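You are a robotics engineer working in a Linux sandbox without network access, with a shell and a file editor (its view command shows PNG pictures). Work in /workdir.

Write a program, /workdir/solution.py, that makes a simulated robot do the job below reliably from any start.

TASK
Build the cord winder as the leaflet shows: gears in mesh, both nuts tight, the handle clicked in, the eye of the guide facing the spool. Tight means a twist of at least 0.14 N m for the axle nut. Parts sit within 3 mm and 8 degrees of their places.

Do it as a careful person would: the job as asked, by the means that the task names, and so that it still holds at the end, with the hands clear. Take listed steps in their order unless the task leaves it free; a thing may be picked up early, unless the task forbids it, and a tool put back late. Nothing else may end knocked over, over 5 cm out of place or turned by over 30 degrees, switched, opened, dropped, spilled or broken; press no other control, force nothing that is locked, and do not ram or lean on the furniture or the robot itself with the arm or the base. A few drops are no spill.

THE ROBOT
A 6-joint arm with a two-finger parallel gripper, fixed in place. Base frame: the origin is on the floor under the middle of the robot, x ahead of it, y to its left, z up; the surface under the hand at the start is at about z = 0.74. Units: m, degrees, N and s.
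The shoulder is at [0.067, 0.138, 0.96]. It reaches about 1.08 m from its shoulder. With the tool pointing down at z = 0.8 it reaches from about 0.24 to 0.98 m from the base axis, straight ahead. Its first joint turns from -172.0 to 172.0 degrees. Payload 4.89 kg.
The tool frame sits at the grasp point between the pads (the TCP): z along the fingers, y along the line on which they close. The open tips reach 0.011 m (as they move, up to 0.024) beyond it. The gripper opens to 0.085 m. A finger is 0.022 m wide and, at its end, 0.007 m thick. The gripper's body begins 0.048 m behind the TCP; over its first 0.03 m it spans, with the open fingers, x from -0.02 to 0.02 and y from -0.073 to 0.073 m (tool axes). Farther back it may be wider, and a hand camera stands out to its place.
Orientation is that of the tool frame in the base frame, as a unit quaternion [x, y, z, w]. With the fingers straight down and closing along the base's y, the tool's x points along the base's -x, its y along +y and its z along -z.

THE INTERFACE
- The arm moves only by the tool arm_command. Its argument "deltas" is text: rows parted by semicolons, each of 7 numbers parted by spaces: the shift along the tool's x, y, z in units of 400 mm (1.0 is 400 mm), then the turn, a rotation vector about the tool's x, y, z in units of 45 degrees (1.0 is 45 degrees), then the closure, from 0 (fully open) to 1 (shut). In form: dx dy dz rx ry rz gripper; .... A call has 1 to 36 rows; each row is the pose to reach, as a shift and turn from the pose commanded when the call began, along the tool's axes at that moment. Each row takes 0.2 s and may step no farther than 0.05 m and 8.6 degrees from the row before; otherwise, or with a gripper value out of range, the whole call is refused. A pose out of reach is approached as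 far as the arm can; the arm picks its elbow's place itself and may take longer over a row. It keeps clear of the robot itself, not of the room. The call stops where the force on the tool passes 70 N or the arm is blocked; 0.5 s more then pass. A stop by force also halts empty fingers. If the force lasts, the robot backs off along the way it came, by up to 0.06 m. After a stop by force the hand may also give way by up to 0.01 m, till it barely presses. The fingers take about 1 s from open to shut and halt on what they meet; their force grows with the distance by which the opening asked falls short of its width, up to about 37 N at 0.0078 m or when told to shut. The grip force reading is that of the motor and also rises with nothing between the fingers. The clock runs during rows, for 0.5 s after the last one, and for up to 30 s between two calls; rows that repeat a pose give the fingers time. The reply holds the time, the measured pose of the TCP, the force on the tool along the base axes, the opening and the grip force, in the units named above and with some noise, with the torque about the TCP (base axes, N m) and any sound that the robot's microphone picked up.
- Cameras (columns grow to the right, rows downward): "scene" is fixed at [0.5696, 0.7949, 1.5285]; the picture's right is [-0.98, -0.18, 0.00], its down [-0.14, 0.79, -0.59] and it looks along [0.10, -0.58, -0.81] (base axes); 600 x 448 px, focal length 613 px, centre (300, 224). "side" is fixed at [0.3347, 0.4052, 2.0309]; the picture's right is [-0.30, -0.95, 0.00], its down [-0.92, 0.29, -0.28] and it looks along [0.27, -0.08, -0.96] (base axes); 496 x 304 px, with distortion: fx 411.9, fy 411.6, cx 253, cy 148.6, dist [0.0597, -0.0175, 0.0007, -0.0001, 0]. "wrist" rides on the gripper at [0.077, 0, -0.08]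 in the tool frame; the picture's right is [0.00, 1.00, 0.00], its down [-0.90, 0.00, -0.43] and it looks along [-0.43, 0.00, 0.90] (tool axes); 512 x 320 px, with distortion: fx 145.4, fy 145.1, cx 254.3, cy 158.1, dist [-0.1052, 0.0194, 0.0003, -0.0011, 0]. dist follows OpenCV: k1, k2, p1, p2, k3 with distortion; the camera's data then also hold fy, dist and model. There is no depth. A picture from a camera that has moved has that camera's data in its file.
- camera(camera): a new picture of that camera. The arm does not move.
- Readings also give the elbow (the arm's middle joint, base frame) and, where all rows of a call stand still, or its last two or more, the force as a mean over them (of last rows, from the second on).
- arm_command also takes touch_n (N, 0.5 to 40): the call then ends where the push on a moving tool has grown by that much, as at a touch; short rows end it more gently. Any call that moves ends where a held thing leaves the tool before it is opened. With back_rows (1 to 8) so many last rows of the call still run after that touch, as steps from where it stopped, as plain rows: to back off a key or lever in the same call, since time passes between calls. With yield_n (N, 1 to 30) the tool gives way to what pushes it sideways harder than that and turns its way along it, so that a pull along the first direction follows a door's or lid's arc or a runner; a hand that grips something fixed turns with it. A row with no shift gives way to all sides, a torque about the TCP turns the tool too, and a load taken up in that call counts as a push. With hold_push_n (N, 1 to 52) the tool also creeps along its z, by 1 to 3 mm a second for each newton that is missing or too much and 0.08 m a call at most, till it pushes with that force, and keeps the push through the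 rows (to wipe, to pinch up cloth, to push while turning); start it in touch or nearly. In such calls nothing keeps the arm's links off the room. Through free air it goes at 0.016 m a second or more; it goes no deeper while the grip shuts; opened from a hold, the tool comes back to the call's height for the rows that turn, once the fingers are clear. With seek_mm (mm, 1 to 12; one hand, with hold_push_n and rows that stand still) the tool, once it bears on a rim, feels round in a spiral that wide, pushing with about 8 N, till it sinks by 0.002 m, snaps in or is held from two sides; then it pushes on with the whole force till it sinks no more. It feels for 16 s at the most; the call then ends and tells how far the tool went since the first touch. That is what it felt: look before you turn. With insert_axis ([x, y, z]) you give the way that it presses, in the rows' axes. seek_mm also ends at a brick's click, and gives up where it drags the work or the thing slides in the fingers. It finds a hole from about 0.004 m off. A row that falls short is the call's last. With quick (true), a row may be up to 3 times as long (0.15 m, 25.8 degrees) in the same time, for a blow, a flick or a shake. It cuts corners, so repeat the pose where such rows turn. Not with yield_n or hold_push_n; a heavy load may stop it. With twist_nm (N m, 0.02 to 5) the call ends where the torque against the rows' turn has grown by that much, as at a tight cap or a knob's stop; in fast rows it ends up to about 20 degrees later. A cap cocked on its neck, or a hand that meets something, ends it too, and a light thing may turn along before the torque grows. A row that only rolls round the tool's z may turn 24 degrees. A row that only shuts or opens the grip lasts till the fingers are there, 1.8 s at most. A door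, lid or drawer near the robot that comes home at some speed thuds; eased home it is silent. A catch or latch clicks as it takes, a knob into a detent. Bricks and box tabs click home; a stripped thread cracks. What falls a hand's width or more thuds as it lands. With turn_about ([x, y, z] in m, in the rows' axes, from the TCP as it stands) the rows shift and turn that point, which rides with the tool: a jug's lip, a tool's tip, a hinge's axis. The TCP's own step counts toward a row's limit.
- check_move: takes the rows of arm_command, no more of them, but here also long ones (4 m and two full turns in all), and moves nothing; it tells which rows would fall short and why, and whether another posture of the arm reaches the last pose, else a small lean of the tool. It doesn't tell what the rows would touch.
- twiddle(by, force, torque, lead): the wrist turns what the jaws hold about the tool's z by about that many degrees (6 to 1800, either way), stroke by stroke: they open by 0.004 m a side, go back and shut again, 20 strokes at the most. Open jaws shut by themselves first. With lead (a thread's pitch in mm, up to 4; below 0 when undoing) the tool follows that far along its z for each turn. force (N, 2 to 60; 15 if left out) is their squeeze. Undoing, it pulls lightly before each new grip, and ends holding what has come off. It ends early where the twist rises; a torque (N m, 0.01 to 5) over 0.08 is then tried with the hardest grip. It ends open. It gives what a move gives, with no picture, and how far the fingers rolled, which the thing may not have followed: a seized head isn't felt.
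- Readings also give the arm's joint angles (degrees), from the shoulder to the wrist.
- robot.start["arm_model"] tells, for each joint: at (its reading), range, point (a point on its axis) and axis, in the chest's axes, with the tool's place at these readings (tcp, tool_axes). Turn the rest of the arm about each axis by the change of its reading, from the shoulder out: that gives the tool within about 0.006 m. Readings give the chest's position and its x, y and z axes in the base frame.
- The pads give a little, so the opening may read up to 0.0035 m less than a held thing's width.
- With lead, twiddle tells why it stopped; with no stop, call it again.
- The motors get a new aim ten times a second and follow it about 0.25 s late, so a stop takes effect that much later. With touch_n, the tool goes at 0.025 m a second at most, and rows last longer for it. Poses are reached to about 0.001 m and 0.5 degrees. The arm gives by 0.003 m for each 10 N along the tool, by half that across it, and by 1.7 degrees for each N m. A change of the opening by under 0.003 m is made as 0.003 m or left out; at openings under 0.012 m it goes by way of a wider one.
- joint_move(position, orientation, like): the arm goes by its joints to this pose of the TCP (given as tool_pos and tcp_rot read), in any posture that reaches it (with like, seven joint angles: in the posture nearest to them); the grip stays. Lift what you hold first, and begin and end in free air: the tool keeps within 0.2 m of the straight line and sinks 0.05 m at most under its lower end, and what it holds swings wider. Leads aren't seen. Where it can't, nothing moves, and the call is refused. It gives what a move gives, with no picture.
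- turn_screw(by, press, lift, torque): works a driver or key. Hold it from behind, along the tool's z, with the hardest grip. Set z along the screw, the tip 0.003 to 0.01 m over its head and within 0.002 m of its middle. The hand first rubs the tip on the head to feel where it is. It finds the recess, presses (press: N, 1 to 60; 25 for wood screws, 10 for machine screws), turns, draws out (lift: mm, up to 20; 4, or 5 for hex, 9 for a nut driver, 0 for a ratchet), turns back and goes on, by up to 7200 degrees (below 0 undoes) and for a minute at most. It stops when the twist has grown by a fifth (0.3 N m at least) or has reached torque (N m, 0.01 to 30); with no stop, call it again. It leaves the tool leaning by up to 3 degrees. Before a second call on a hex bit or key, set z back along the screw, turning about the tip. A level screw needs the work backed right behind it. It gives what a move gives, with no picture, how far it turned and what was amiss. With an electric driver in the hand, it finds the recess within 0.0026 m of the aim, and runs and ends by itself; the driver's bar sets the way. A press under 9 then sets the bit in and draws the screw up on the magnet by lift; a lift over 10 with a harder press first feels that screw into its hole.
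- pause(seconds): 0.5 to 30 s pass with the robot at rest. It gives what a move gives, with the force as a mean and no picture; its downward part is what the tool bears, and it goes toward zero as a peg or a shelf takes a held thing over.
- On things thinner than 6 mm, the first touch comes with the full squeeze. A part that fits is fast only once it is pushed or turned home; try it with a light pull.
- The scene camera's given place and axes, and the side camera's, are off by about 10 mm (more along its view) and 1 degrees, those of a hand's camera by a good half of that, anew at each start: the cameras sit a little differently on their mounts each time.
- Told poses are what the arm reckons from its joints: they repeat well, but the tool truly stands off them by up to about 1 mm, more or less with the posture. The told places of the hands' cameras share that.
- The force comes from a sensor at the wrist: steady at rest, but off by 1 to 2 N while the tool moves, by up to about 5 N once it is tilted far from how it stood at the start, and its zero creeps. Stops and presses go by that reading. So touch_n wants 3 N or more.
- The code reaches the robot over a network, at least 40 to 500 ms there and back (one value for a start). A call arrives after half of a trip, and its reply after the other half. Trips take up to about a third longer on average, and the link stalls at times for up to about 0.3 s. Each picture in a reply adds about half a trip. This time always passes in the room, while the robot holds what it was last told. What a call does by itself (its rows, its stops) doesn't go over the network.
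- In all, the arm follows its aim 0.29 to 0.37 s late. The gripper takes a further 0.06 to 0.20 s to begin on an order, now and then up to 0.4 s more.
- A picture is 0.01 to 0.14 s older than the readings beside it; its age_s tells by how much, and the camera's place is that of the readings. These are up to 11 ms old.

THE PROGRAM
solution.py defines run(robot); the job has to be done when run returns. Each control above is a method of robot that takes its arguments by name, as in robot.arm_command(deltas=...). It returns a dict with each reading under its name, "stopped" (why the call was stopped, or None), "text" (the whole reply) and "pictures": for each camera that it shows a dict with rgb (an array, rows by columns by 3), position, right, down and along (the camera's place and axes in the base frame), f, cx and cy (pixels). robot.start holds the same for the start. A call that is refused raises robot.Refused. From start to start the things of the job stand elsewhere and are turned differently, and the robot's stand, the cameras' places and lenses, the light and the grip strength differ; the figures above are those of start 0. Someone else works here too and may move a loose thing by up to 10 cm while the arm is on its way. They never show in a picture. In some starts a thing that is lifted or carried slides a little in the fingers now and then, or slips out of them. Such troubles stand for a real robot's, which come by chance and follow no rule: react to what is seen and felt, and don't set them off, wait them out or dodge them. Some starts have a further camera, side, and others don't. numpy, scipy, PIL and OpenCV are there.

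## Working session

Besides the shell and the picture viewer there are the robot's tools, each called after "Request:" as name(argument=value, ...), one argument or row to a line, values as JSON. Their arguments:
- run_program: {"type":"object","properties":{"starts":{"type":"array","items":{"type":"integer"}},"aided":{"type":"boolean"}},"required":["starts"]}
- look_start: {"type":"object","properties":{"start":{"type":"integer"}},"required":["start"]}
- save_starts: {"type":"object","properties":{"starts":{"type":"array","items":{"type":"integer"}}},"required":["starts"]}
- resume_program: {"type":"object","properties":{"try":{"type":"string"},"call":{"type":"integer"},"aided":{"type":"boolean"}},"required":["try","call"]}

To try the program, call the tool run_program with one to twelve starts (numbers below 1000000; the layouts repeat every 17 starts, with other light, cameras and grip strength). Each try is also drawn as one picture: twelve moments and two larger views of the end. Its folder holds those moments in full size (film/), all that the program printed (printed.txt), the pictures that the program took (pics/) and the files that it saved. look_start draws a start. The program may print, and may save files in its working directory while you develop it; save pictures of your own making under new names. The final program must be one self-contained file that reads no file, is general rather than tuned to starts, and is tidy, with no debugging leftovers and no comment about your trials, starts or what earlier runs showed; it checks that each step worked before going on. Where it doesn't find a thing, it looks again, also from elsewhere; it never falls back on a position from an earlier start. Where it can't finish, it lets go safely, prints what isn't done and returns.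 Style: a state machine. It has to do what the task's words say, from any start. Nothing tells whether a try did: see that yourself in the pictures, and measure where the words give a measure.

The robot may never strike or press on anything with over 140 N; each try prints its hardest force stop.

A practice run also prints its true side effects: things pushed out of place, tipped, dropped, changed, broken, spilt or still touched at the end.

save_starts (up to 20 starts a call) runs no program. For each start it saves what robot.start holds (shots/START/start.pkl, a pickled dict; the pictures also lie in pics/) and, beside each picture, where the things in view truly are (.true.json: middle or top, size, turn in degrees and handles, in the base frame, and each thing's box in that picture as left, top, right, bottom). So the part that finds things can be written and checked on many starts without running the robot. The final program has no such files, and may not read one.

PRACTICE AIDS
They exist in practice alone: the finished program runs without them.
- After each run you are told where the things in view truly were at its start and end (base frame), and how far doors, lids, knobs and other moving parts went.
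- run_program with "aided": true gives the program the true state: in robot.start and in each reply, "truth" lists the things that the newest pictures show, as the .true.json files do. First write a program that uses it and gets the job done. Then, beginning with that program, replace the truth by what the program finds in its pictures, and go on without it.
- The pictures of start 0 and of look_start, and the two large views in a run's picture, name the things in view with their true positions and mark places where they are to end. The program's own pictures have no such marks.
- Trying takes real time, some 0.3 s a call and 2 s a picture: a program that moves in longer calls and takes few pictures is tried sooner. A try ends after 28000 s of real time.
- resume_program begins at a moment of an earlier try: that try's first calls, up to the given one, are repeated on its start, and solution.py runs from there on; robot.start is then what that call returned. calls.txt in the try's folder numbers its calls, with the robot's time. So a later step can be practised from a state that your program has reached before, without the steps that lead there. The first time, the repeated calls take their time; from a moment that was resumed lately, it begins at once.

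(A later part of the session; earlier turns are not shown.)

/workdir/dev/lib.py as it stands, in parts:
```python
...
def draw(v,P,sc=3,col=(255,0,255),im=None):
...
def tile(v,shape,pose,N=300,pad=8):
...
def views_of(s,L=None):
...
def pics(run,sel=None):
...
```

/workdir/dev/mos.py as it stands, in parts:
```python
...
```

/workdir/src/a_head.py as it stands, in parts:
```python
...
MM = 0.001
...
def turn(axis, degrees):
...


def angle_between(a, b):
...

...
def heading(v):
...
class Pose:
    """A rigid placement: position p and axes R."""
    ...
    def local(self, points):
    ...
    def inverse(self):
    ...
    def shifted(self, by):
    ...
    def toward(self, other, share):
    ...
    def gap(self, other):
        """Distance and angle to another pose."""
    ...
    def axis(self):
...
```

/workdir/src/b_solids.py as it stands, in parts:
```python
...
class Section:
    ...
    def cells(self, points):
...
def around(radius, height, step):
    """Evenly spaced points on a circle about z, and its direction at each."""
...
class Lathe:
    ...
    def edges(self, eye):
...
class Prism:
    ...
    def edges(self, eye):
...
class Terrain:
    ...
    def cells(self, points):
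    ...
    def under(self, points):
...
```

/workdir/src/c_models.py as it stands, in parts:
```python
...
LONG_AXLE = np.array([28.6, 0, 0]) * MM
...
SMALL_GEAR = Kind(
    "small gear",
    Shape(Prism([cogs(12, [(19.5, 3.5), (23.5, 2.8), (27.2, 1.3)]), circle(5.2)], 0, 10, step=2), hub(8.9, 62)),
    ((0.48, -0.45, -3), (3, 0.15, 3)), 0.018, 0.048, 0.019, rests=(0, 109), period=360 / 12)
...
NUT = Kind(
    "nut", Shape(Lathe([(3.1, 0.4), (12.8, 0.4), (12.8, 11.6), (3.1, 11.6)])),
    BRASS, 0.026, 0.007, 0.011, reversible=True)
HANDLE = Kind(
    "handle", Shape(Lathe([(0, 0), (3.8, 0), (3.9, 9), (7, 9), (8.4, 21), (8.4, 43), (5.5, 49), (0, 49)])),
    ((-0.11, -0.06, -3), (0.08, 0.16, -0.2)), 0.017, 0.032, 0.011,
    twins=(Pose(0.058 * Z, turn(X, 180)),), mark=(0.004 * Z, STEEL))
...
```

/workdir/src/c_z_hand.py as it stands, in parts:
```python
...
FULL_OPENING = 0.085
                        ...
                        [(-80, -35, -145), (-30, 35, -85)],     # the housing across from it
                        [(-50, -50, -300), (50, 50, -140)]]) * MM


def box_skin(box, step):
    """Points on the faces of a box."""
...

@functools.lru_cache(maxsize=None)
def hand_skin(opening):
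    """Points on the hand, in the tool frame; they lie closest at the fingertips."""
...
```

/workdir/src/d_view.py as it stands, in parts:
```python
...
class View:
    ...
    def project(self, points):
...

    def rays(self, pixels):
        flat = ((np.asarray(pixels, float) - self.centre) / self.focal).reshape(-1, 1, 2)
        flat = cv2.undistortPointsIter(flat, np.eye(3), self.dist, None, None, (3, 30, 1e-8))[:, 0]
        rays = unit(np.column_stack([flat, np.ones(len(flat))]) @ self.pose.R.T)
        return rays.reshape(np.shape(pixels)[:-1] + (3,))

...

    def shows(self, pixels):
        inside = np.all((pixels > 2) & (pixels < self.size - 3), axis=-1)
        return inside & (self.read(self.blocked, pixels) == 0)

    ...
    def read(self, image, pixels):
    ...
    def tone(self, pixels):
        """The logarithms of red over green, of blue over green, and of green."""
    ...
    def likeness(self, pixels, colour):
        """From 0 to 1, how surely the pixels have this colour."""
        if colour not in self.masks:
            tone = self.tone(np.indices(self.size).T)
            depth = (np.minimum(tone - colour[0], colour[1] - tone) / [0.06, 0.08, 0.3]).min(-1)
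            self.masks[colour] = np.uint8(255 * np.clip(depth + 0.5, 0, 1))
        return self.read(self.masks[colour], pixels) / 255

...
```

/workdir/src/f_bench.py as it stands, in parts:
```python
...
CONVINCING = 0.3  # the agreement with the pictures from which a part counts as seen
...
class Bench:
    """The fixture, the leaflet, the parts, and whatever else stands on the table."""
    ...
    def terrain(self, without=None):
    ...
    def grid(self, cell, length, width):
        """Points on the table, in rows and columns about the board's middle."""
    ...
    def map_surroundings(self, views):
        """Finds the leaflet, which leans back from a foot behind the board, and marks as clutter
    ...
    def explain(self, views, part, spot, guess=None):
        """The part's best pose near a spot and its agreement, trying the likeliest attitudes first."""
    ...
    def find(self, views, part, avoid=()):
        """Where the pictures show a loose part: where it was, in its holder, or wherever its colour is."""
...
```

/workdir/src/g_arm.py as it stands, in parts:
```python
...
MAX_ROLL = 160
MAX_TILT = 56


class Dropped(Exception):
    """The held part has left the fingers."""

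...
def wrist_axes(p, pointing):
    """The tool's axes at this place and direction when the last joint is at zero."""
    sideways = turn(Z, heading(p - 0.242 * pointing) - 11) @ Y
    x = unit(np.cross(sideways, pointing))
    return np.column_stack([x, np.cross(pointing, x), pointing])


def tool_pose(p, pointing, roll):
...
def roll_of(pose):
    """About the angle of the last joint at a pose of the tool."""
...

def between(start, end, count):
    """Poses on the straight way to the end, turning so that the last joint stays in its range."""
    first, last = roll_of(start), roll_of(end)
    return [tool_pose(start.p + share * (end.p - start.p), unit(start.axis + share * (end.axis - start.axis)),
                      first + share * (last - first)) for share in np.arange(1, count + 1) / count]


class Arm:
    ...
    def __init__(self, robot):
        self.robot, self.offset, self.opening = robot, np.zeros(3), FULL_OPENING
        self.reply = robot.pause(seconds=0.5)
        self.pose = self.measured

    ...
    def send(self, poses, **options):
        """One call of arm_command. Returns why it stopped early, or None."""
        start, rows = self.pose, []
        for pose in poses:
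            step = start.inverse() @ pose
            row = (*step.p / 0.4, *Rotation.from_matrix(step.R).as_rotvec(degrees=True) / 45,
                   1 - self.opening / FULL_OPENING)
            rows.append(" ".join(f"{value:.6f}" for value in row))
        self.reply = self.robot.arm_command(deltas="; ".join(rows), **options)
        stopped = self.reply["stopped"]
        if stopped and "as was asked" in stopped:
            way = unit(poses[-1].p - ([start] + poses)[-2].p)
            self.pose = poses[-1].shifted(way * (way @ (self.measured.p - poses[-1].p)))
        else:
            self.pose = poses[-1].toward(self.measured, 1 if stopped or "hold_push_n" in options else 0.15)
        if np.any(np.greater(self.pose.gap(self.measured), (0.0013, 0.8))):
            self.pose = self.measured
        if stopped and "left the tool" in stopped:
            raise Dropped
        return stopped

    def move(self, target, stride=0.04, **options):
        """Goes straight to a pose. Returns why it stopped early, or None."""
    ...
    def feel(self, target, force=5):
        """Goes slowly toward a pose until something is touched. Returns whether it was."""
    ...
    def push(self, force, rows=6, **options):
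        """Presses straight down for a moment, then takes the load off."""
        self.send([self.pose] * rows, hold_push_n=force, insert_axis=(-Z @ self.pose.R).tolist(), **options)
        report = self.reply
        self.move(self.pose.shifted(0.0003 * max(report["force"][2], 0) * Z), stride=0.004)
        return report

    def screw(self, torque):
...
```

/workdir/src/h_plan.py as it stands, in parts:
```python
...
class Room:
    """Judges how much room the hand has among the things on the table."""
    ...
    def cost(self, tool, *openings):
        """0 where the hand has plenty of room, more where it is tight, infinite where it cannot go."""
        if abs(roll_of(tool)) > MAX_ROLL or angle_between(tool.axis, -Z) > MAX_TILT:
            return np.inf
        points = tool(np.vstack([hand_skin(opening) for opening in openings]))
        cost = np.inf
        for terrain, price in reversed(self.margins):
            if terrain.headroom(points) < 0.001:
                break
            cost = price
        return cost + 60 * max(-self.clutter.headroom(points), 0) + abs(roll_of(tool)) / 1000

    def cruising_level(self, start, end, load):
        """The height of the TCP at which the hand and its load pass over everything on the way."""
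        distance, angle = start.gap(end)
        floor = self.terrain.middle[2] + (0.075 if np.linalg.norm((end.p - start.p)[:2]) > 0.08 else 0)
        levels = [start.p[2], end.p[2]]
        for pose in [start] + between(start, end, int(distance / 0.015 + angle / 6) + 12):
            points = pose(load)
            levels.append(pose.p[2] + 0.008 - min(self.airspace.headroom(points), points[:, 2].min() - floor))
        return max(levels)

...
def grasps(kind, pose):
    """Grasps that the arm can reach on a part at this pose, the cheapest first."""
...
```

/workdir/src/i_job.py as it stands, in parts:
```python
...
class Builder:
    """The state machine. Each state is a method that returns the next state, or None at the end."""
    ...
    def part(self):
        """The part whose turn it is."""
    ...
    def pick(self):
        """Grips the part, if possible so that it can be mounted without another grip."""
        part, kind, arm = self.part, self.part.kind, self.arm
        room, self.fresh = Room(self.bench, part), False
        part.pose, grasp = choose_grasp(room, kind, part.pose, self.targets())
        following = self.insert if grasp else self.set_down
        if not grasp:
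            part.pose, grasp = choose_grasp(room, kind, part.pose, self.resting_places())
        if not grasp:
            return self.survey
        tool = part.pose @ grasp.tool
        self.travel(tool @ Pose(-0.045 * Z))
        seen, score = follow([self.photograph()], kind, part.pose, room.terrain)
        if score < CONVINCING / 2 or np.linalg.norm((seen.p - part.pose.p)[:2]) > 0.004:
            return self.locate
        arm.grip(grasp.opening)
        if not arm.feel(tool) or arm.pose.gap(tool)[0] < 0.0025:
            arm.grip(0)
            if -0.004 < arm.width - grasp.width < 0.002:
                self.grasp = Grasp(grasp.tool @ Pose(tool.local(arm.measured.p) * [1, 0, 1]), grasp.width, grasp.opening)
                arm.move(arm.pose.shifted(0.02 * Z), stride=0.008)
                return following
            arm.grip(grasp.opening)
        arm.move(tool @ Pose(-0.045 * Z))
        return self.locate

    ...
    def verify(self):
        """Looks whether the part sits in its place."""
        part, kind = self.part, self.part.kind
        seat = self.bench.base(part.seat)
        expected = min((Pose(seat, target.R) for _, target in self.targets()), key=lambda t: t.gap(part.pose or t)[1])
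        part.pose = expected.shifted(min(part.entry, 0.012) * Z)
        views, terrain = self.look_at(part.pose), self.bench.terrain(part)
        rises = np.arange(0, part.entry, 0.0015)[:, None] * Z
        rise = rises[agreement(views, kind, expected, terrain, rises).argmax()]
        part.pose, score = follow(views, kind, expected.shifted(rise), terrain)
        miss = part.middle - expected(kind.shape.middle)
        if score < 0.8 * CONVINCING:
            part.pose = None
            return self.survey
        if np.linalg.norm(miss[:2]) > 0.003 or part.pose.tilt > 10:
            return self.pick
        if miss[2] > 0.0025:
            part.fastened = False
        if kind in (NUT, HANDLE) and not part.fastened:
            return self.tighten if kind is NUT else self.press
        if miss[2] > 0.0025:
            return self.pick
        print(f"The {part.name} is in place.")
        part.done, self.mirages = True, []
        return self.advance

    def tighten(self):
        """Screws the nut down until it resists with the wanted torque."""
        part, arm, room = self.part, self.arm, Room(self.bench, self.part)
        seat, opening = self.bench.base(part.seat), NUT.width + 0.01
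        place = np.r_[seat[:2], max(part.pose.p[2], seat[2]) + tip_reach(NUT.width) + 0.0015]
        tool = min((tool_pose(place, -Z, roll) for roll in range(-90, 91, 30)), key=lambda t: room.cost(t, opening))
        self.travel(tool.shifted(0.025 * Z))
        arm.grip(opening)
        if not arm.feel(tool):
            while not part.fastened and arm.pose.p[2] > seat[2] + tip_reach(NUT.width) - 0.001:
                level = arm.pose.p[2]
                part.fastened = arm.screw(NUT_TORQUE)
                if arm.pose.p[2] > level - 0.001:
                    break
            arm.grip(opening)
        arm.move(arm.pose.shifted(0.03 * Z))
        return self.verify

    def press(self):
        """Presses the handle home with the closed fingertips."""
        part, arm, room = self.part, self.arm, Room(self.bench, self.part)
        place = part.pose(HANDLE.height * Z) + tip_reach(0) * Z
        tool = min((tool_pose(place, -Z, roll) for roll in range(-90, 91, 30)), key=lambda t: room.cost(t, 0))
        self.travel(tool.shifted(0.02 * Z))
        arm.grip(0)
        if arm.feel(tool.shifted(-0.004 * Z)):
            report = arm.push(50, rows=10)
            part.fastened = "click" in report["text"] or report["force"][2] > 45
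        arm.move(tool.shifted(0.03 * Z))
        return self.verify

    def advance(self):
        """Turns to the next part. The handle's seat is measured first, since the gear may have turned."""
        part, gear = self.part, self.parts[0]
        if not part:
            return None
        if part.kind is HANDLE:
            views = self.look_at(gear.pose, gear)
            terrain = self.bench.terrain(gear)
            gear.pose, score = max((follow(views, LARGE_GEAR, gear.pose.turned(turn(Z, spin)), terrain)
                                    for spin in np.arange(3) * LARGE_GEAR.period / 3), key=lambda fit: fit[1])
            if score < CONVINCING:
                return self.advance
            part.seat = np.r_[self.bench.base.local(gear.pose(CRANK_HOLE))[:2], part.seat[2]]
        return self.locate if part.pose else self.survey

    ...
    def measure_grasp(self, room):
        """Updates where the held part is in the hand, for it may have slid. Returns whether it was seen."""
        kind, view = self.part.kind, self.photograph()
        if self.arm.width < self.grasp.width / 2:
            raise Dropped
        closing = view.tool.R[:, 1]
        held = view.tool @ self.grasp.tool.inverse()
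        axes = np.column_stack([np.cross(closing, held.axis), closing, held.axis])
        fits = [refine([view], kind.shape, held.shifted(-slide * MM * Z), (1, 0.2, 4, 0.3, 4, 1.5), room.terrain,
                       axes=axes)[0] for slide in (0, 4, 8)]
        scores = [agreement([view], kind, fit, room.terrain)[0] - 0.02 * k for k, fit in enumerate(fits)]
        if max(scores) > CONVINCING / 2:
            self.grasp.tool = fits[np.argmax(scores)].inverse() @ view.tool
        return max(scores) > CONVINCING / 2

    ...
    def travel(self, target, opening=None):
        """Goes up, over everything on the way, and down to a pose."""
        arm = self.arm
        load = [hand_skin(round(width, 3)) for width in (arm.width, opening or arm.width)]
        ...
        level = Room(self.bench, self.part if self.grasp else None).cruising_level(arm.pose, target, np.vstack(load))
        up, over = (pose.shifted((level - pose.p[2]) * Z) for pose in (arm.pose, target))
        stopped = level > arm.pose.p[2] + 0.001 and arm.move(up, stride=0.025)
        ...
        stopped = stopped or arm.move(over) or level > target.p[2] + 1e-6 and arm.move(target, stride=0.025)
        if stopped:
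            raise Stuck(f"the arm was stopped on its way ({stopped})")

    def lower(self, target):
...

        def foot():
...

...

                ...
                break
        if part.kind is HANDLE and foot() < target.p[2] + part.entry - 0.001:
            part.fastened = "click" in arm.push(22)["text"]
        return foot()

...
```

View /tmp/a.png

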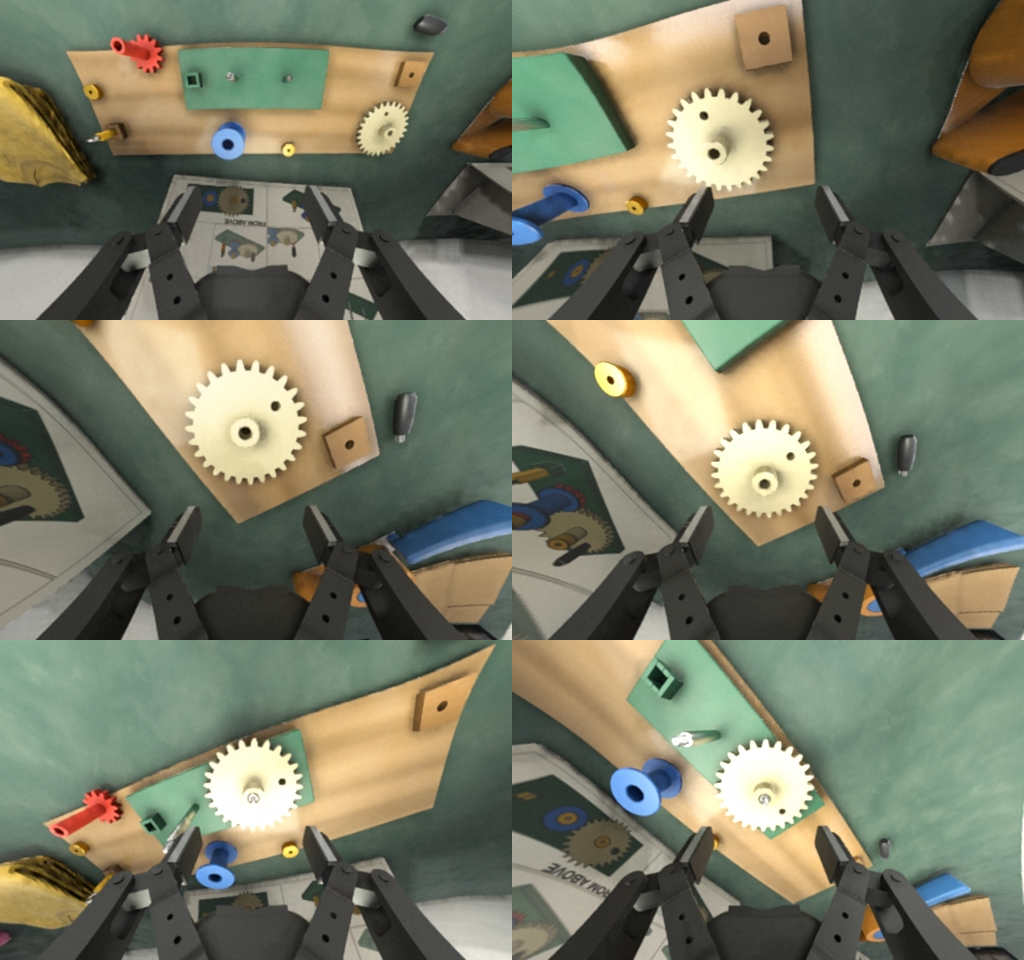

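```bash
cd /workdir/dev; export OMP_NUM_THREADS=1 OPENBLAS_NUM_THREADS=1; python - <<'EOF'
from lib import *
I=[1,2,9,10,16,17,20,21]
V=pics('010_start3',I); b=V[2].base
for i in I:
    v=V[i]; c=[-.213,.062,-.006] if i<20 else [-.048,0,.010]
    P=b(around(.04,0,.004)[0]+c); u=v.project(P); print(i,np.median(v.read(v.rgb,u),0),np.percentile(v.tone(u),[10,50,90],axis=0).T.round(2).tolist(),v.rgb.reshape(-1,3).max(0))
T=[]
for run,ii in (('010_start0',(19,20)),('010_start2',(19,20))):
    V=pics(run,list(ii)+[21]); pose=Pose(*V[21].d['parts'][1][0]); b=V[21].base
    for i in ii: T+= [tile(V[i],SMALL_GEAR.shape,pose),tile(V[i],SMALL_GEAR.shape,Pose(b(LONG_AXLE),pose.R))]
cv2.imwrite('/tmp/a.png',np.vstack([np.hstack(T[:4]),np.hstack(T[4:])]))
EOF
```

```text
1 [254. 237. 189.] [[-0.01, 0.04, 0.11], [-0.24, -0.12, -0.07], [0.13, 0.28, 0.35]] [255 255 255]
2 [195. 162. 108.] [[0.04, 0.17, 0.2], [-0.33, -0.29, -0.17], [-0.42, -0.08, 0.17]] [255 248 244]
9 [254. 250. 206.] [[-0.01, 0.01, 0.04], [-0.15, -0.11, -0.01], [0.17, 0.34, 0.36]] [255 255 255]
10 [251. 240. 193.] [[0.0, 0.03, 0.04], [-0.17, -0.12, -0.05], [0.19, 0.29, 0.34]] [255 255 225]
16 [254. 253. 199.] [[-0.01, -0.01, 0.05], [-0.17, -0.15, 0.03], [0.2, 0.35, 0.36]] [255 255 249]
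17 [254. 244. 191.] [[-0.01, 0.03, 0.05], [-0.16, -0.15, 0.01], [0.19, 0.31, 0.36]] [255 255 255]
20 [255. 255. 250.] [[-0.01, -0.01, -0.01], [-0.09, 0.08, 0.09], [0.35, 0.36, 0.36]] [255 255 255]
21 [255. 255. 254.] [[-0.01, -0.01, -0.01], [0.03, 0.09, 0.09], [0.35, 0.36, 0.36]] [255 255 255]
```

View /tmp/a.png

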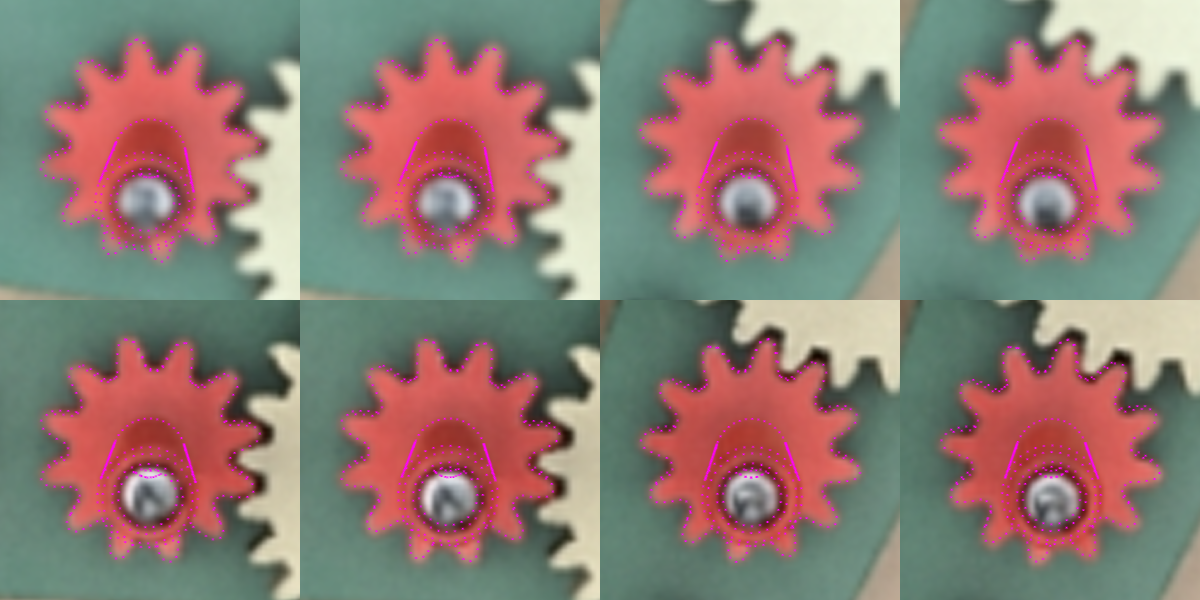

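```bash
cd /workdir; python - <<'EOF'
import re
def sub(f,a,b,n=1):
    s=open('src/'+f).read(); assert s.count(a)>=1,(f,a); open('src/'+f,'w').write(s.replace(a,b) if n==0 else s.replace(a,b,n))
sub('d_view.py','''        """From 0 to 1, how surely the pixels have this colour."""
        if colour not in self.masks:
            tone = self.tone(np.indices(self.size).T)
            depth = (np.minimum(tone - colour[0], colour[1] - tone) / [0.06, 0.08, 0.3]).min(-1)
            self.masks[colour] = np.uint8(255 * np.clip(depth + 0.5, 0, 1))
''','''        """From 0 to 1, how surely the pixels have this colour; glare may hide any pale one."""
        if colour not in self.masks:
            tone, (low, high) = self.tone(np.indices(self.size).T), colour
            depth = (np.minimum(tone - low, high - tone) / [0.06, 0.08, 0.3]).min(-1)
            glare = np.interp(self.smooth[..., :2].min(-1), [232, 250], [0, 0.7]) * (low[0] < 0 < min(high[::2]))
            self.masks[colour] = np.uint8(255 * np.clip(depth + 0.5, glare, 1))
''')
s=open('src/d_view.py').read(); i=s.index('    def rays('); j=s.index('    def shows('); open('src/d_view.py','w').write(s[:i]+s[j:])
sub('g_arm.py','''MAX_TILT = 56
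''','''MAX_TILT = 56
MAX_STRETCH = 0.805
SHOULDER = np.array([0.06, 0, 0.96])  # where the axes of the first two joints cross
HAND_LENGTH, WRIST_LENGTH, WRIST_OFFSET = 0.242, 0.1, 0.134
''')
sub('g_arm.py','''    sideways = turn(Z, heading(p - 0.242 * pointing) - 11) @ Y
''','''    wrist = p - HAND_LENGTH * pointing - SHOULDER
    sideways = turn(Z, heading(wrist) - np.degrees(WRIST_OFFSET / np.hypot(*wrist[:2]))) @ Y
''')
sub('g_arm.py','''def between(''','''def stretch(wrist):
    """How far upper arm and forearm must span for the tool to stand so, with the last joint at zero."""
    return np.sqrt(np.sum((wrist([WRIST_LENGTH, 0, -HAND_LENGTH]) - SHOULDER) ** 2) - WRIST_OFFSET ** 2)


def between(''')
EOF
cd dev; export OMP_NUM_THREADS=1 OPENBLAS_NUM_THREADS=1; python - <<'EOF'
from lib import *
V=pics('010_start5',[1,47,50,53])
for i in (1,47,50,53):
    t=V[i].tool; print(t.p,180-t.tilt,stretch(tool_pose(t.p,t.axis,0)))
V=pics('010_start3',[1]); t=V[1].tool; print(t.p,180-t.tilt,stretch(tool_pose(t.p,t.axis,0)))
EOF
grep -c "out of reach" ../runs/010_*/out.txt; sed -n 3,12p ../runs/010_start3/out.txt | cut -c1-250
```

```text
[0.82 0.4  0.94] 0.2291828411265726 0.7801498052606208
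[0.71 0.53 0.85] 18.913602414432432 0.815813403339661
[0.71 0.54 0.85] 19.209779655661237 0.8165097937910871
[0.71 0.53 0.85] 19.179157302316582 0.8156632873998182
[0.77 0.55 0.94] 0.2291823827619055 0.8168613629342194
../runs/010_start0/out.txt:0
../runs/010_start2/out.txt:0
../runs/010_start3/out.txt:28
../runs/010_start5/out.txt:49
   #2 t3 arm_ deltas=5 p[ 599.6  140.1 1060.6] tilt25 roll4 F[ 0.3 -1.3 -0.2] w85.1 
   #4 t7 arm_ deltas=12 p[769.3 547.4 943.9] tilt0 roll25 F[-0.5 -0.2  0.1] w85.1 
   #6 t9 arm_ deltas=7 p[789.8 296.1 933.6] tilt0 roll10 F[-0.4  0.4  0. ] w85.1 
   #8 t12 arm_ deltas=7 p[769.2  46.8 942.8] tilt0 roll-8 F[-0.1  0.4  0.3] w85.1 
   #10 t14 arm_ deltas=5 p[759.6 227.3 888.8] tilt35 roll-5 F[-2.3 -1.3 -1.5] w85.1 
   #12 t17 arm_ deltas=13 p[699.7 237.1 878.3] tilt0 roll98 F[ 0.3 -1.  -0.1] w85.1 
   #14 t20 arm_ deltas=12 p[759.9 296.9 878.4] tilt0 roll10 F[-0.7  0.1  0. ] w85.1 
   #16 t23 arm_ deltas=12 p[699.2 357.1 878.6] tilt0 roll-74 F[ 0.6 -0.5 -0.3] w85.1 
   #18 t27 arm_ deltas=13 p[759.7 367.4 888.6] tilt35 roll27 F[2.7 0.7 2.9] w85.1 
  END calibrate cpu19.1 at[-255.    80.9  -16. ] tilt0 err[ 0.3 -0.6  1.1] ttilt0
```

View /workdir/runs/010_start5/film.png

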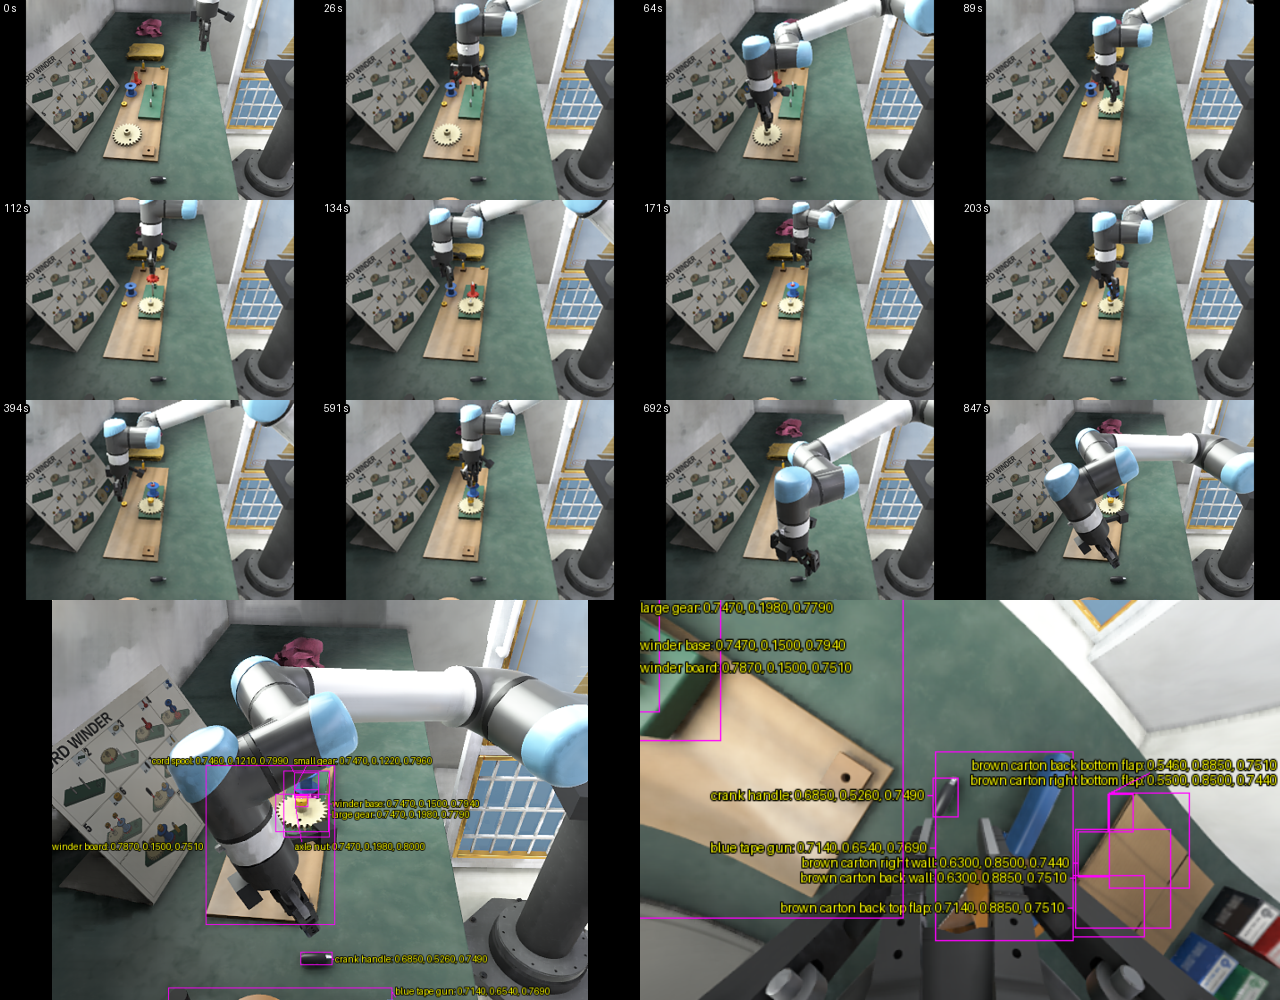

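```bash
cd /workdir; cat > dev/ed.py <<'EOF'
def sub(f,a,b,n=1):
    f='/workdir/src/'+f; s=open(f).read(); assert s.count(a)>=1,(f,a); open(f,'w').write(s.replace(a,b) if n==0 else s.replace(a,b,n))
def between(f,a,b,new):
    f='/workdir/src/'+f; s=open(f).read(); i=s.index(a); j=s.index(b,i+1) if b else len(s); open(f,'w').write(s[:i]+new+s[j:])
EOF
cd dev; grep -c "def stretch" ../src/g_arm.py; python - <<'EOF'
from ed import *
sub('c_z_hand.py','''                        [(-50, -50, -300), (50, 50, -140)]]) * MM
''','''                        [(-50, -50, -300), (50, 50, -140)]]) * MM
FOREARM_BOX = np.array([(-60, -185, -290), (145, 60, -197)]) * MM  # it does not turn with the last joint
''')
sub('h_plan.py','''        if abs(roll_of(tool)) > MAX_ROLL or angle_between(tool.axis, -Z) > MAX_TILT:
            return np.inf
        points = tool(np.vstack([hand_skin(opening) for opening in openings]))
''','''        wrist = tool_pose(tool.p, tool.axis, 0)
        if abs(roll_of(tool)) > MAX_ROLL or tool.tilt < 180 - MAX_TILT or stretch(wrist.shifted(0.06 * Z)) > MAX_STRETCH:
            return np.inf
        points = np.vstack([tool(hand_skin(opening)) for opening in openings] + [wrist(FOREARM)])
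''')
sub('h_plan.py','''            points = pose(load)
''','''            points = np.vstack([pose(load), tool_pose(pose.p, pose.axis, 0)(FOREARM)])
''')
sub('c_z_hand.py','''FOREARM_BOX = np.array([(-60, -185, -290), (145, 60, -197)]) * MM  # it does not turn with the last joint
''','')
sub('c_z_hand.py','''@functools.lru_cache(maxsize=None)
def hand_skin''','''FOREARM = box_skin(np.array([(-60, -185, -290), (145, 60, -197)]) * MM, 0.03)  # does not turn with the last joint


@functools.lru_cache(maxsize=None)
def hand_skin''')
sub('g_arm.py','MAX_STRETCH = 0.805','MAX_STRETCH = 0.81')
sub('g_arm.py','''        self.robot, self.offset, self.opening = robot, np.zeros(3), FULL_OPENING
''','''        self.robot, self.offset, self.opening = robot, np.zeros(3), FULL_OPENING
        self.heard_snap = False
''')
sub('g_arm.py','''        stopped = self.reply["stopped"]
''','''        stopped = self.reply["stopped"]
        self.heard_snap |= "snap" in self.reply["text"].partition("heard:")[2]
''')
sub('i_job.py','''        if not arm.feel(tool) or arm.pose.gap(tool)[0] < 0.0025:
''','''        arm.feel(tool)
        if arm.pose.gap(tool)[0] < 0.0025:
''')
sub('i_job.py','''        if miss[2] > 0.0025:
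            part.fastened = False
        if kind in (NUT, HANDLE) and not part.fastened:
            return self.tighten if kind is NUT else self.press
        if miss[2] > 0.0025:
            return self.pick
        print(f"The {part.name} is in place.")
''','''        seated = miss[2] < (0.0035 if kind is NUT else 0.006)
        if kind in (NUT, HANDLE) and not (seated and part.fastened):
            return self.tighten if kind is NUT else self.press
        if not seated:
            return self.pick
        print(f"The {part.name} is in place.")
        part.pose = Pose(seat, part.pose.R)
''')
sub('i_job.py','''        if not arm.feel(tool):
            while not''','''        part.fastened = False
        if not arm.feel(tool):
            while not''')
sub('i_job.py','''        if arm.feel(tool.shifted(-0.004 * Z)):
            report = arm.push(50, rows=10)
            part.fastened = "click" in report["text"] or report["force"][2] > 45
''','''        if arm.feel(tool.shifted(-0.006 * Z)):
            for force in (25, 38, 52):
                arm.push(force, rows=10)
                if arm.heard_snap:
                    break
        part.fastened = arm.heard_snap
''')
sub('i_job.py','''        if part.kind is HANDLE and foot() < target.p[2] + part.entry - 0.001:
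            part.fastened = "click" in arm.push(22)["text"]
''','')
sub('i_job.py','''            part.seat = np.r_[self.bench''','''            self.arm.heard_snap = False
            part.seat = np.r_[self.bench''')
sub('g_arm.py','''        report = self.reply
        self.move(self.pose.shifted(0.0003 * max(report["force"][2], 0) * Z), stride=0.004)
        return report
''','''        self.move(self.pose.shifted(0.0001 * max(self.reply["force"][2], 0) * Z), stride=0.004)
''')
between('i_job.py','        up, over = (pose','        if stopped:','''        up, over = (pose.shifted((level - pose.p[2]) * Z) if level > pose.p[2] + 0.002 else pose
                    for pose in (arm.pose, target))
        stopped = up is not arm.pose and arm.move(up, stride=0.025)
        arm.opening = opening or arm.opening
        stopped = stopped or arm.move(over) or over is not target and arm.move(target, stride=0.025)
''')
sub('i_job.py','''        if max(scores) > CONVINCING / 2:
            self.grasp.tool = fits[np.argmax(scores)].inverse() @ view.tool
''','''        seen = fits[np.argmax(scores)]
        shift, angle = held.gap(seen)
        if np.radians(angle) * kind.shape.radius < 0.0012:
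            seen = Pose(seen.p, held.R)
        if max(scores) > CONVINCING / 2:
            self.grasp.tool = held.toward(seen, 1 if shift > 0.0012 else 0.4).inverse() @ view.tool
''')
EOF
sed -n 1,12p ../runs/010_start2/out.txt >/dev/null; grep -A3 -E "#(109|223|237) " ../runs/010_start2/out.txt | cut -c1-200
export OMP_NUM_THREADS=1 OPENBLAS_NUM_THREADS=1; (python t_plan.py 34 35 36 37 38 39 40 41 > /tmp/p1 2>&1 &  python t_plan.py 42 43 44 45 46 47 48 49 50 > /tmp/p2 2>&1; wait); cat /tmp/p1 /tmp/p2
```

```text
1
   #109 t193 arm_ deltas=3 hold_p=10 insert=[0.01, 0.0, 1.0] seek_m=4 p[27.9  1.4 63.3] tilt1 roll6 F[ -3.  -14.3   7.1] w51.9 the tool went since the first touch: [0.0015, 0.0012, -0.0006]
   #110 t194 arm_ deltas=1 p[27.7  1.2 63.3] tilt1 roll6 F[ -2.2 -14.7   4. ] w51.9 
   #111 t195 arm_ deltas=1 touch_=5 p[27.7  1.1 63.3] tilt1 roll6 F[ 0.4 -0.6  0.1] w51.9 stopped in row 1: the force on the tool changed by as much as was asked; the commanded pose now lies on the ro
   #112 t196 arm_ deltas=1 p[27.7  1.1 63.3] tilt1 roll6 F[-0.2  0.8 -0.2] w65.9 
--
   #223 t656 arm_ deltas=6 hold_p=22 insert=[0.64, -0.0, 0.77] p[-99.7  -4.2  43.3] tilt41 roll102 F[-5.  -1.2 21.5] w16.8 
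   #224 t657 arm_ deltas=2 p[-99.4  -4.6  43.8] tilt40 roll101 F[-0.2  1.   9.1] w16.8 
   #225 t658 arm_ deltas=1 p[-99.6  -4.9  43.9] tilt40 roll101 F[-1.5  0.8 -0.2] w28.4 
   #226 t660 arm_ deltas=3 p[-123.9  -11.8   71.1] tilt40 roll103 F[-1.3  1.5 -0.7] w28.4 
--
   #237 t675 arm_ deltas=10 hold_p=50 insert=[0.0, 0.0, 1.0] p[-81.8   0.5  73.1] tilt0 roll-0 F[-8.7 -3.9 50. ] w0.0 heard: snap
   #238 t676 arm_ deltas=4 p[-81.8   0.5  73.2] tilt0 roll-0 F[-1.9 -1.9 20.8] w0.0 
   #239 t677 arm_ deltas=1 p[-81.9  -0.7  96.9] tilt0 roll-0 F[ 0.4 -0.3  0. ] w0.0 
  END press cpu0.1 at[-82.   -0.    3.4] tilt0 err[-0.2 -0.2  2.7] ttilt0
34 stock 12s | la 1.6 4s | sm 1.4 4s | sp 1.1 2s | nu 2.7 | nu 2.0 | ha 6.1 t44u>45d | gu e1 q0.39 0.5
35 stock 16s | la 1.5 3s | sm 1.4 3s | sp 1.1 | nu 4.7 t16u>15d | nu 4.3 t28d>0u | ha e24 q0.02 11.7 t34d>55u 2s | gu 0.5
36 stock 14s | la 1.7 3s | sm 1.4 3s | sp 1.1 | nu 2.7 | nu 2.7 | ha 6.4 t49u>40d | gu 0.5
37 stock 16s | la 1.8 | sm 1.4 3s | sp 1.1 | nu 2.7 | nu 2.0 | ha 6.3 t34d>55u | gu 0.5
38 stock 18s | la 1.5 | sm 1.4 3s | sp 1.1 | nu 5.5 t0u>40d 2s | nu 2.7 | handle NONE 3s | gu 0.5
39 stock 19s | la 1.5 | sm 1.4 | sp 1.1 | nu 2.7 | nu 2.7 | ha REST 5.3 2s | gu 0.5
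40 stock 15s | la 1.6 3s | sm 1.4 | sp 1.1 | nu 2.0 | nu 2.7 | ha e4 q0.75 8.0 t35u>55d | gu e1 q0.39 0.5
41 stock 13s | la 1.6 | sm 1.4 3s | sp 1.1 | nu 2.7 | nu 2.7 | ha REST 7.4 3s | gu 0.5
42 stock 14s | la 1.5 | sm 1.4 2s | sp 1.1 | nu 2.7 | nu 2.7 | ha REST 10.1 4s | gu 0.5
43 stock 17s | la 1.5 3s | sm 1.5 t15u>0u 3s | sp 1.1 | nu 2.7 | nu 2.7 | ha 7.1 t49u>40d | gu 0.5
44 stock 16s | la 3.5 t15d>15d 3s | sm 1.4 3s | sp 1.1 | nu 7.1 t17d>25d 3s | nu 2.7 | ha REST 5.3 3s | gu 0.5
45 stock 16s | la 1.5 3s | sm 1.4 | sp 1.1 | nu 2.7 | nu 2.0 | ha 6.1 t35d>55u | gu 0.5
46 stock 18s | la 1.6 3s | sm 1.4 3s | sp 1.1 | nu 5.0 t31d>0u | nu 2.7 | ha 9.7 t34u>55d 3s | gu 0.5
47 stock 15s | la 1.7 3s | sm 1.4 3s | sp 1.1 | nu 2.7 | nu 2.7 | ha 8.5 t34u>55d 2s | gu 0.5
48 stock 13s | la 1.7 3s | sm 1.5 t18d>0u 3s | sp 1.1 | nu 5.4 t5u>35d | nu 2.7 | ha 1.2 | gu e1 q0.39 0.5
49 stock 14s | la 1.6 3s | sm 1.4 3s | sp 1.1 | nu 5.6 t4u>45d | nu 2.7 | ha 6.1 t39d>50u | gu 0.5
50 stock 17s | la 1.6 3s | sm 1.4 3s | sp 1.1 | nu 2.0 | nu 5.6 t14u>25d | ha 6.0 t34d>55u | gu 0.5
```

```bash
cd /workdir/dev; export OMP_NUM_THREADS=1 OPENBLAS_NUM_THREADS=1; cat > /tmp/t4.py <<'EOF'
from lib import *
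class Fake:
    def pause(s,seconds): return dict(tool_pos=[.6,.1,1.],tcp_rot=[0,1,0,0],gripper_width=.085)
V,b,m=views_of(38); J=Builder(Fake()); J.bench=Bench(b,J.parts); J.bench.map_surroundings(V[:9]); p=J.parts[5]
for q in J.parts[:5]: q.pose=Pose(b(q.seat)); q.done=True
p.pose=J.bench.find(V[:9],p); p.pose,s=J.bench.explain(V[1:],p,p.middle,p.pose)
print(b.p,b.local(p.pose.p)*1e3,p.pose.axis@b.R,s,p.pose.p,p.pose.axis)
room=Room(J.bench,p); n=0
for cost,g in grasps(p.kind,p.pose):
    t=p.pose@g.tool; P=t(hand_skin(g.opening)); h=P[:,2]-room.terrain.under(P); c=room.cost(t,g.opening,g.width)
    if h.min()>-0.002 or c<np.inf:
        n+=1
        if n<25: print('%.1f'%cost,'pt',t.axis@b.R,'roll %.0f'%roll_of(t),'op %.3f'%g.opening,'h %.1f'%(h.min()*1e3),hand_skin(g.opening)[h.argmin()]*1e3,'str %.3f'%stretch(tool_pose(t.p+.06*Z,t.axis,0)),c)
print(n)
C=[v for v in V if v.name.startswith('close crank')]
g=J.bench.grid(.002,.7,.5).reshape(-1,3); L=J.bench.leaflet; e=L&~cv2.erode(np.uint8(L),np.ones((3,3))).astype(bool)
cv2.imwrite('/tmp/a.png',np.vstack([draw(v,np.vstack([g[e[J.bench.fixed.cells(g)]],p.pose(HANDLE.shape.edges(p.pose.local(v.pose.p))[0])]),2) for v in C]))
EOF
PYTHONPATH=. python /tmp/t4.py
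```

```text
Traceback (most recent call last):
  File "/tmp/t4.py", line 1, in <module>
    from lib import *
  File "/workdir/dev/lib.py", line 3, in <module>
    from mos import mosaic
  File "/workdir/dev/mos.py", line 1, in <module>
    import sys,cv2,numpy as np
ModuleNotFoundError: No module named 'cv2'
```

View /tmp/a.png

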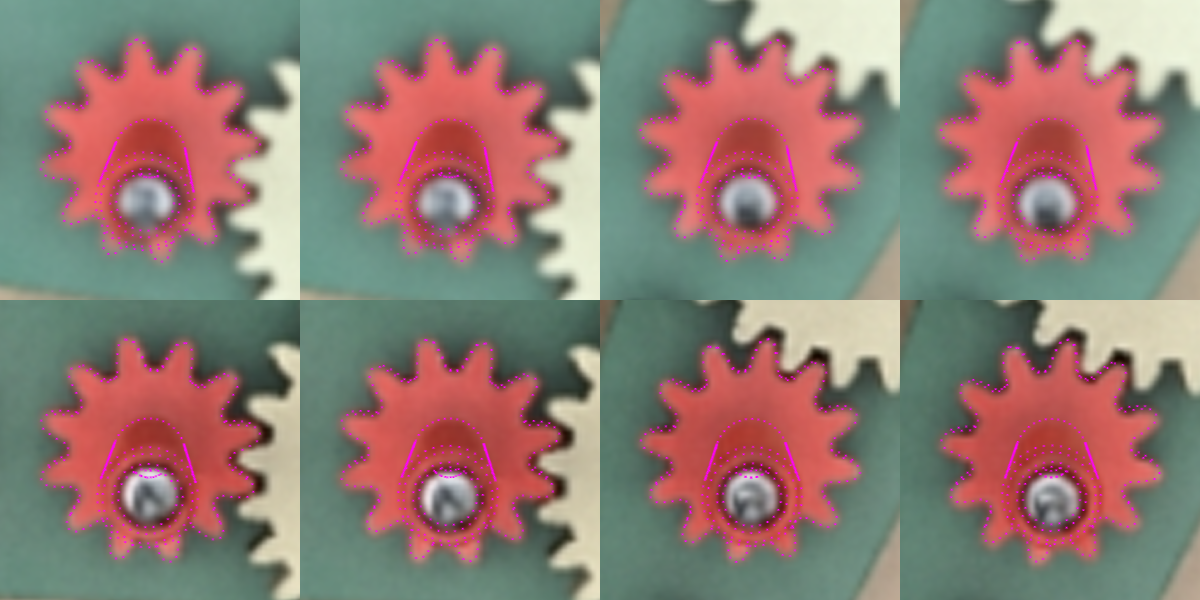

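```bash
cd /workdir/dev; export OMP_NUM_THREADS=1 OPENBLAS_NUM_THREADS=1; cp /tmp/t4.py t4.py; python t4.py
```

```text
[0.65 0.2  0.77] [-129.53  172.4   -16.56] [0.97 0.24 0.  ] 0.6074588823070594 [0.82 0.33 0.75] [ 0.24 -0.97  0.  ]
7.2 pt [-0.06  0.25 -0.97] roll -1 op 0.056 h -0.3 [11.   36.   19.05] str 0.649 inf
7.3 pt [-0.17  0.69 -0.71] roll 179 op 0.061 h -1.4 [-80. -35. -85.] str 0.561 inf
7.3 pt [-0.06  0.25 -0.97] roll -1 op 0.061 h -0.4 [-11.   -38.5   18.15] str 0.648 inf
7.6 pt [-0.12  0.49 -0.87] roll 179 op 0.056 h -1.9 [11.   30.67 19.05] str 0.598 inf
8.0 pt [-0.17  0.69 -0.71] roll 179 op 0.056 h -1.6 [-11.   -36.    19.05] str 0.561 inf
8.0 pt [-0.06  0.25 -0.97] roll -1 op 0.056 h 0.8 [11.   36.   19.05] str 0.648 inf
8.0 pt [-0.17  0.69 -0.71] roll 179 op 0.061 h -0.7 [-80. -35. -85.] str 0.560 inf
8.1 pt [-0.06  0.25 -0.97] roll -1 op 0.061 h 2.4 [11.   38.5  18.15] str 0.646 inf
8.3 pt [-0.12  0.49 -0.87] roll 179 op 0.061 h -2.0 [-11.   -38.5   18.15] str 0.591 inf
8.4 pt [-0.12  0.49 -0.87] roll 179 op 0.056 h -1.0 [11.   33.33 19.05] str 0.597 inf
8.7 pt [-0.17  0.69 -0.71] roll 179 op 0.056 h -0.9 [-11.   -36.    19.05] str 0.560 inf
8.8 pt [-0.06  0.25 -0.97] roll -1 op 0.056 h 1.5 [11.   36.   19.05] str 0.646 inf
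9.3 pt [-0.17  0.69 -0.71] roll 179 op 0.056 h -0.9 [11.   33.33 19.05] str 0.565 inf
13
```

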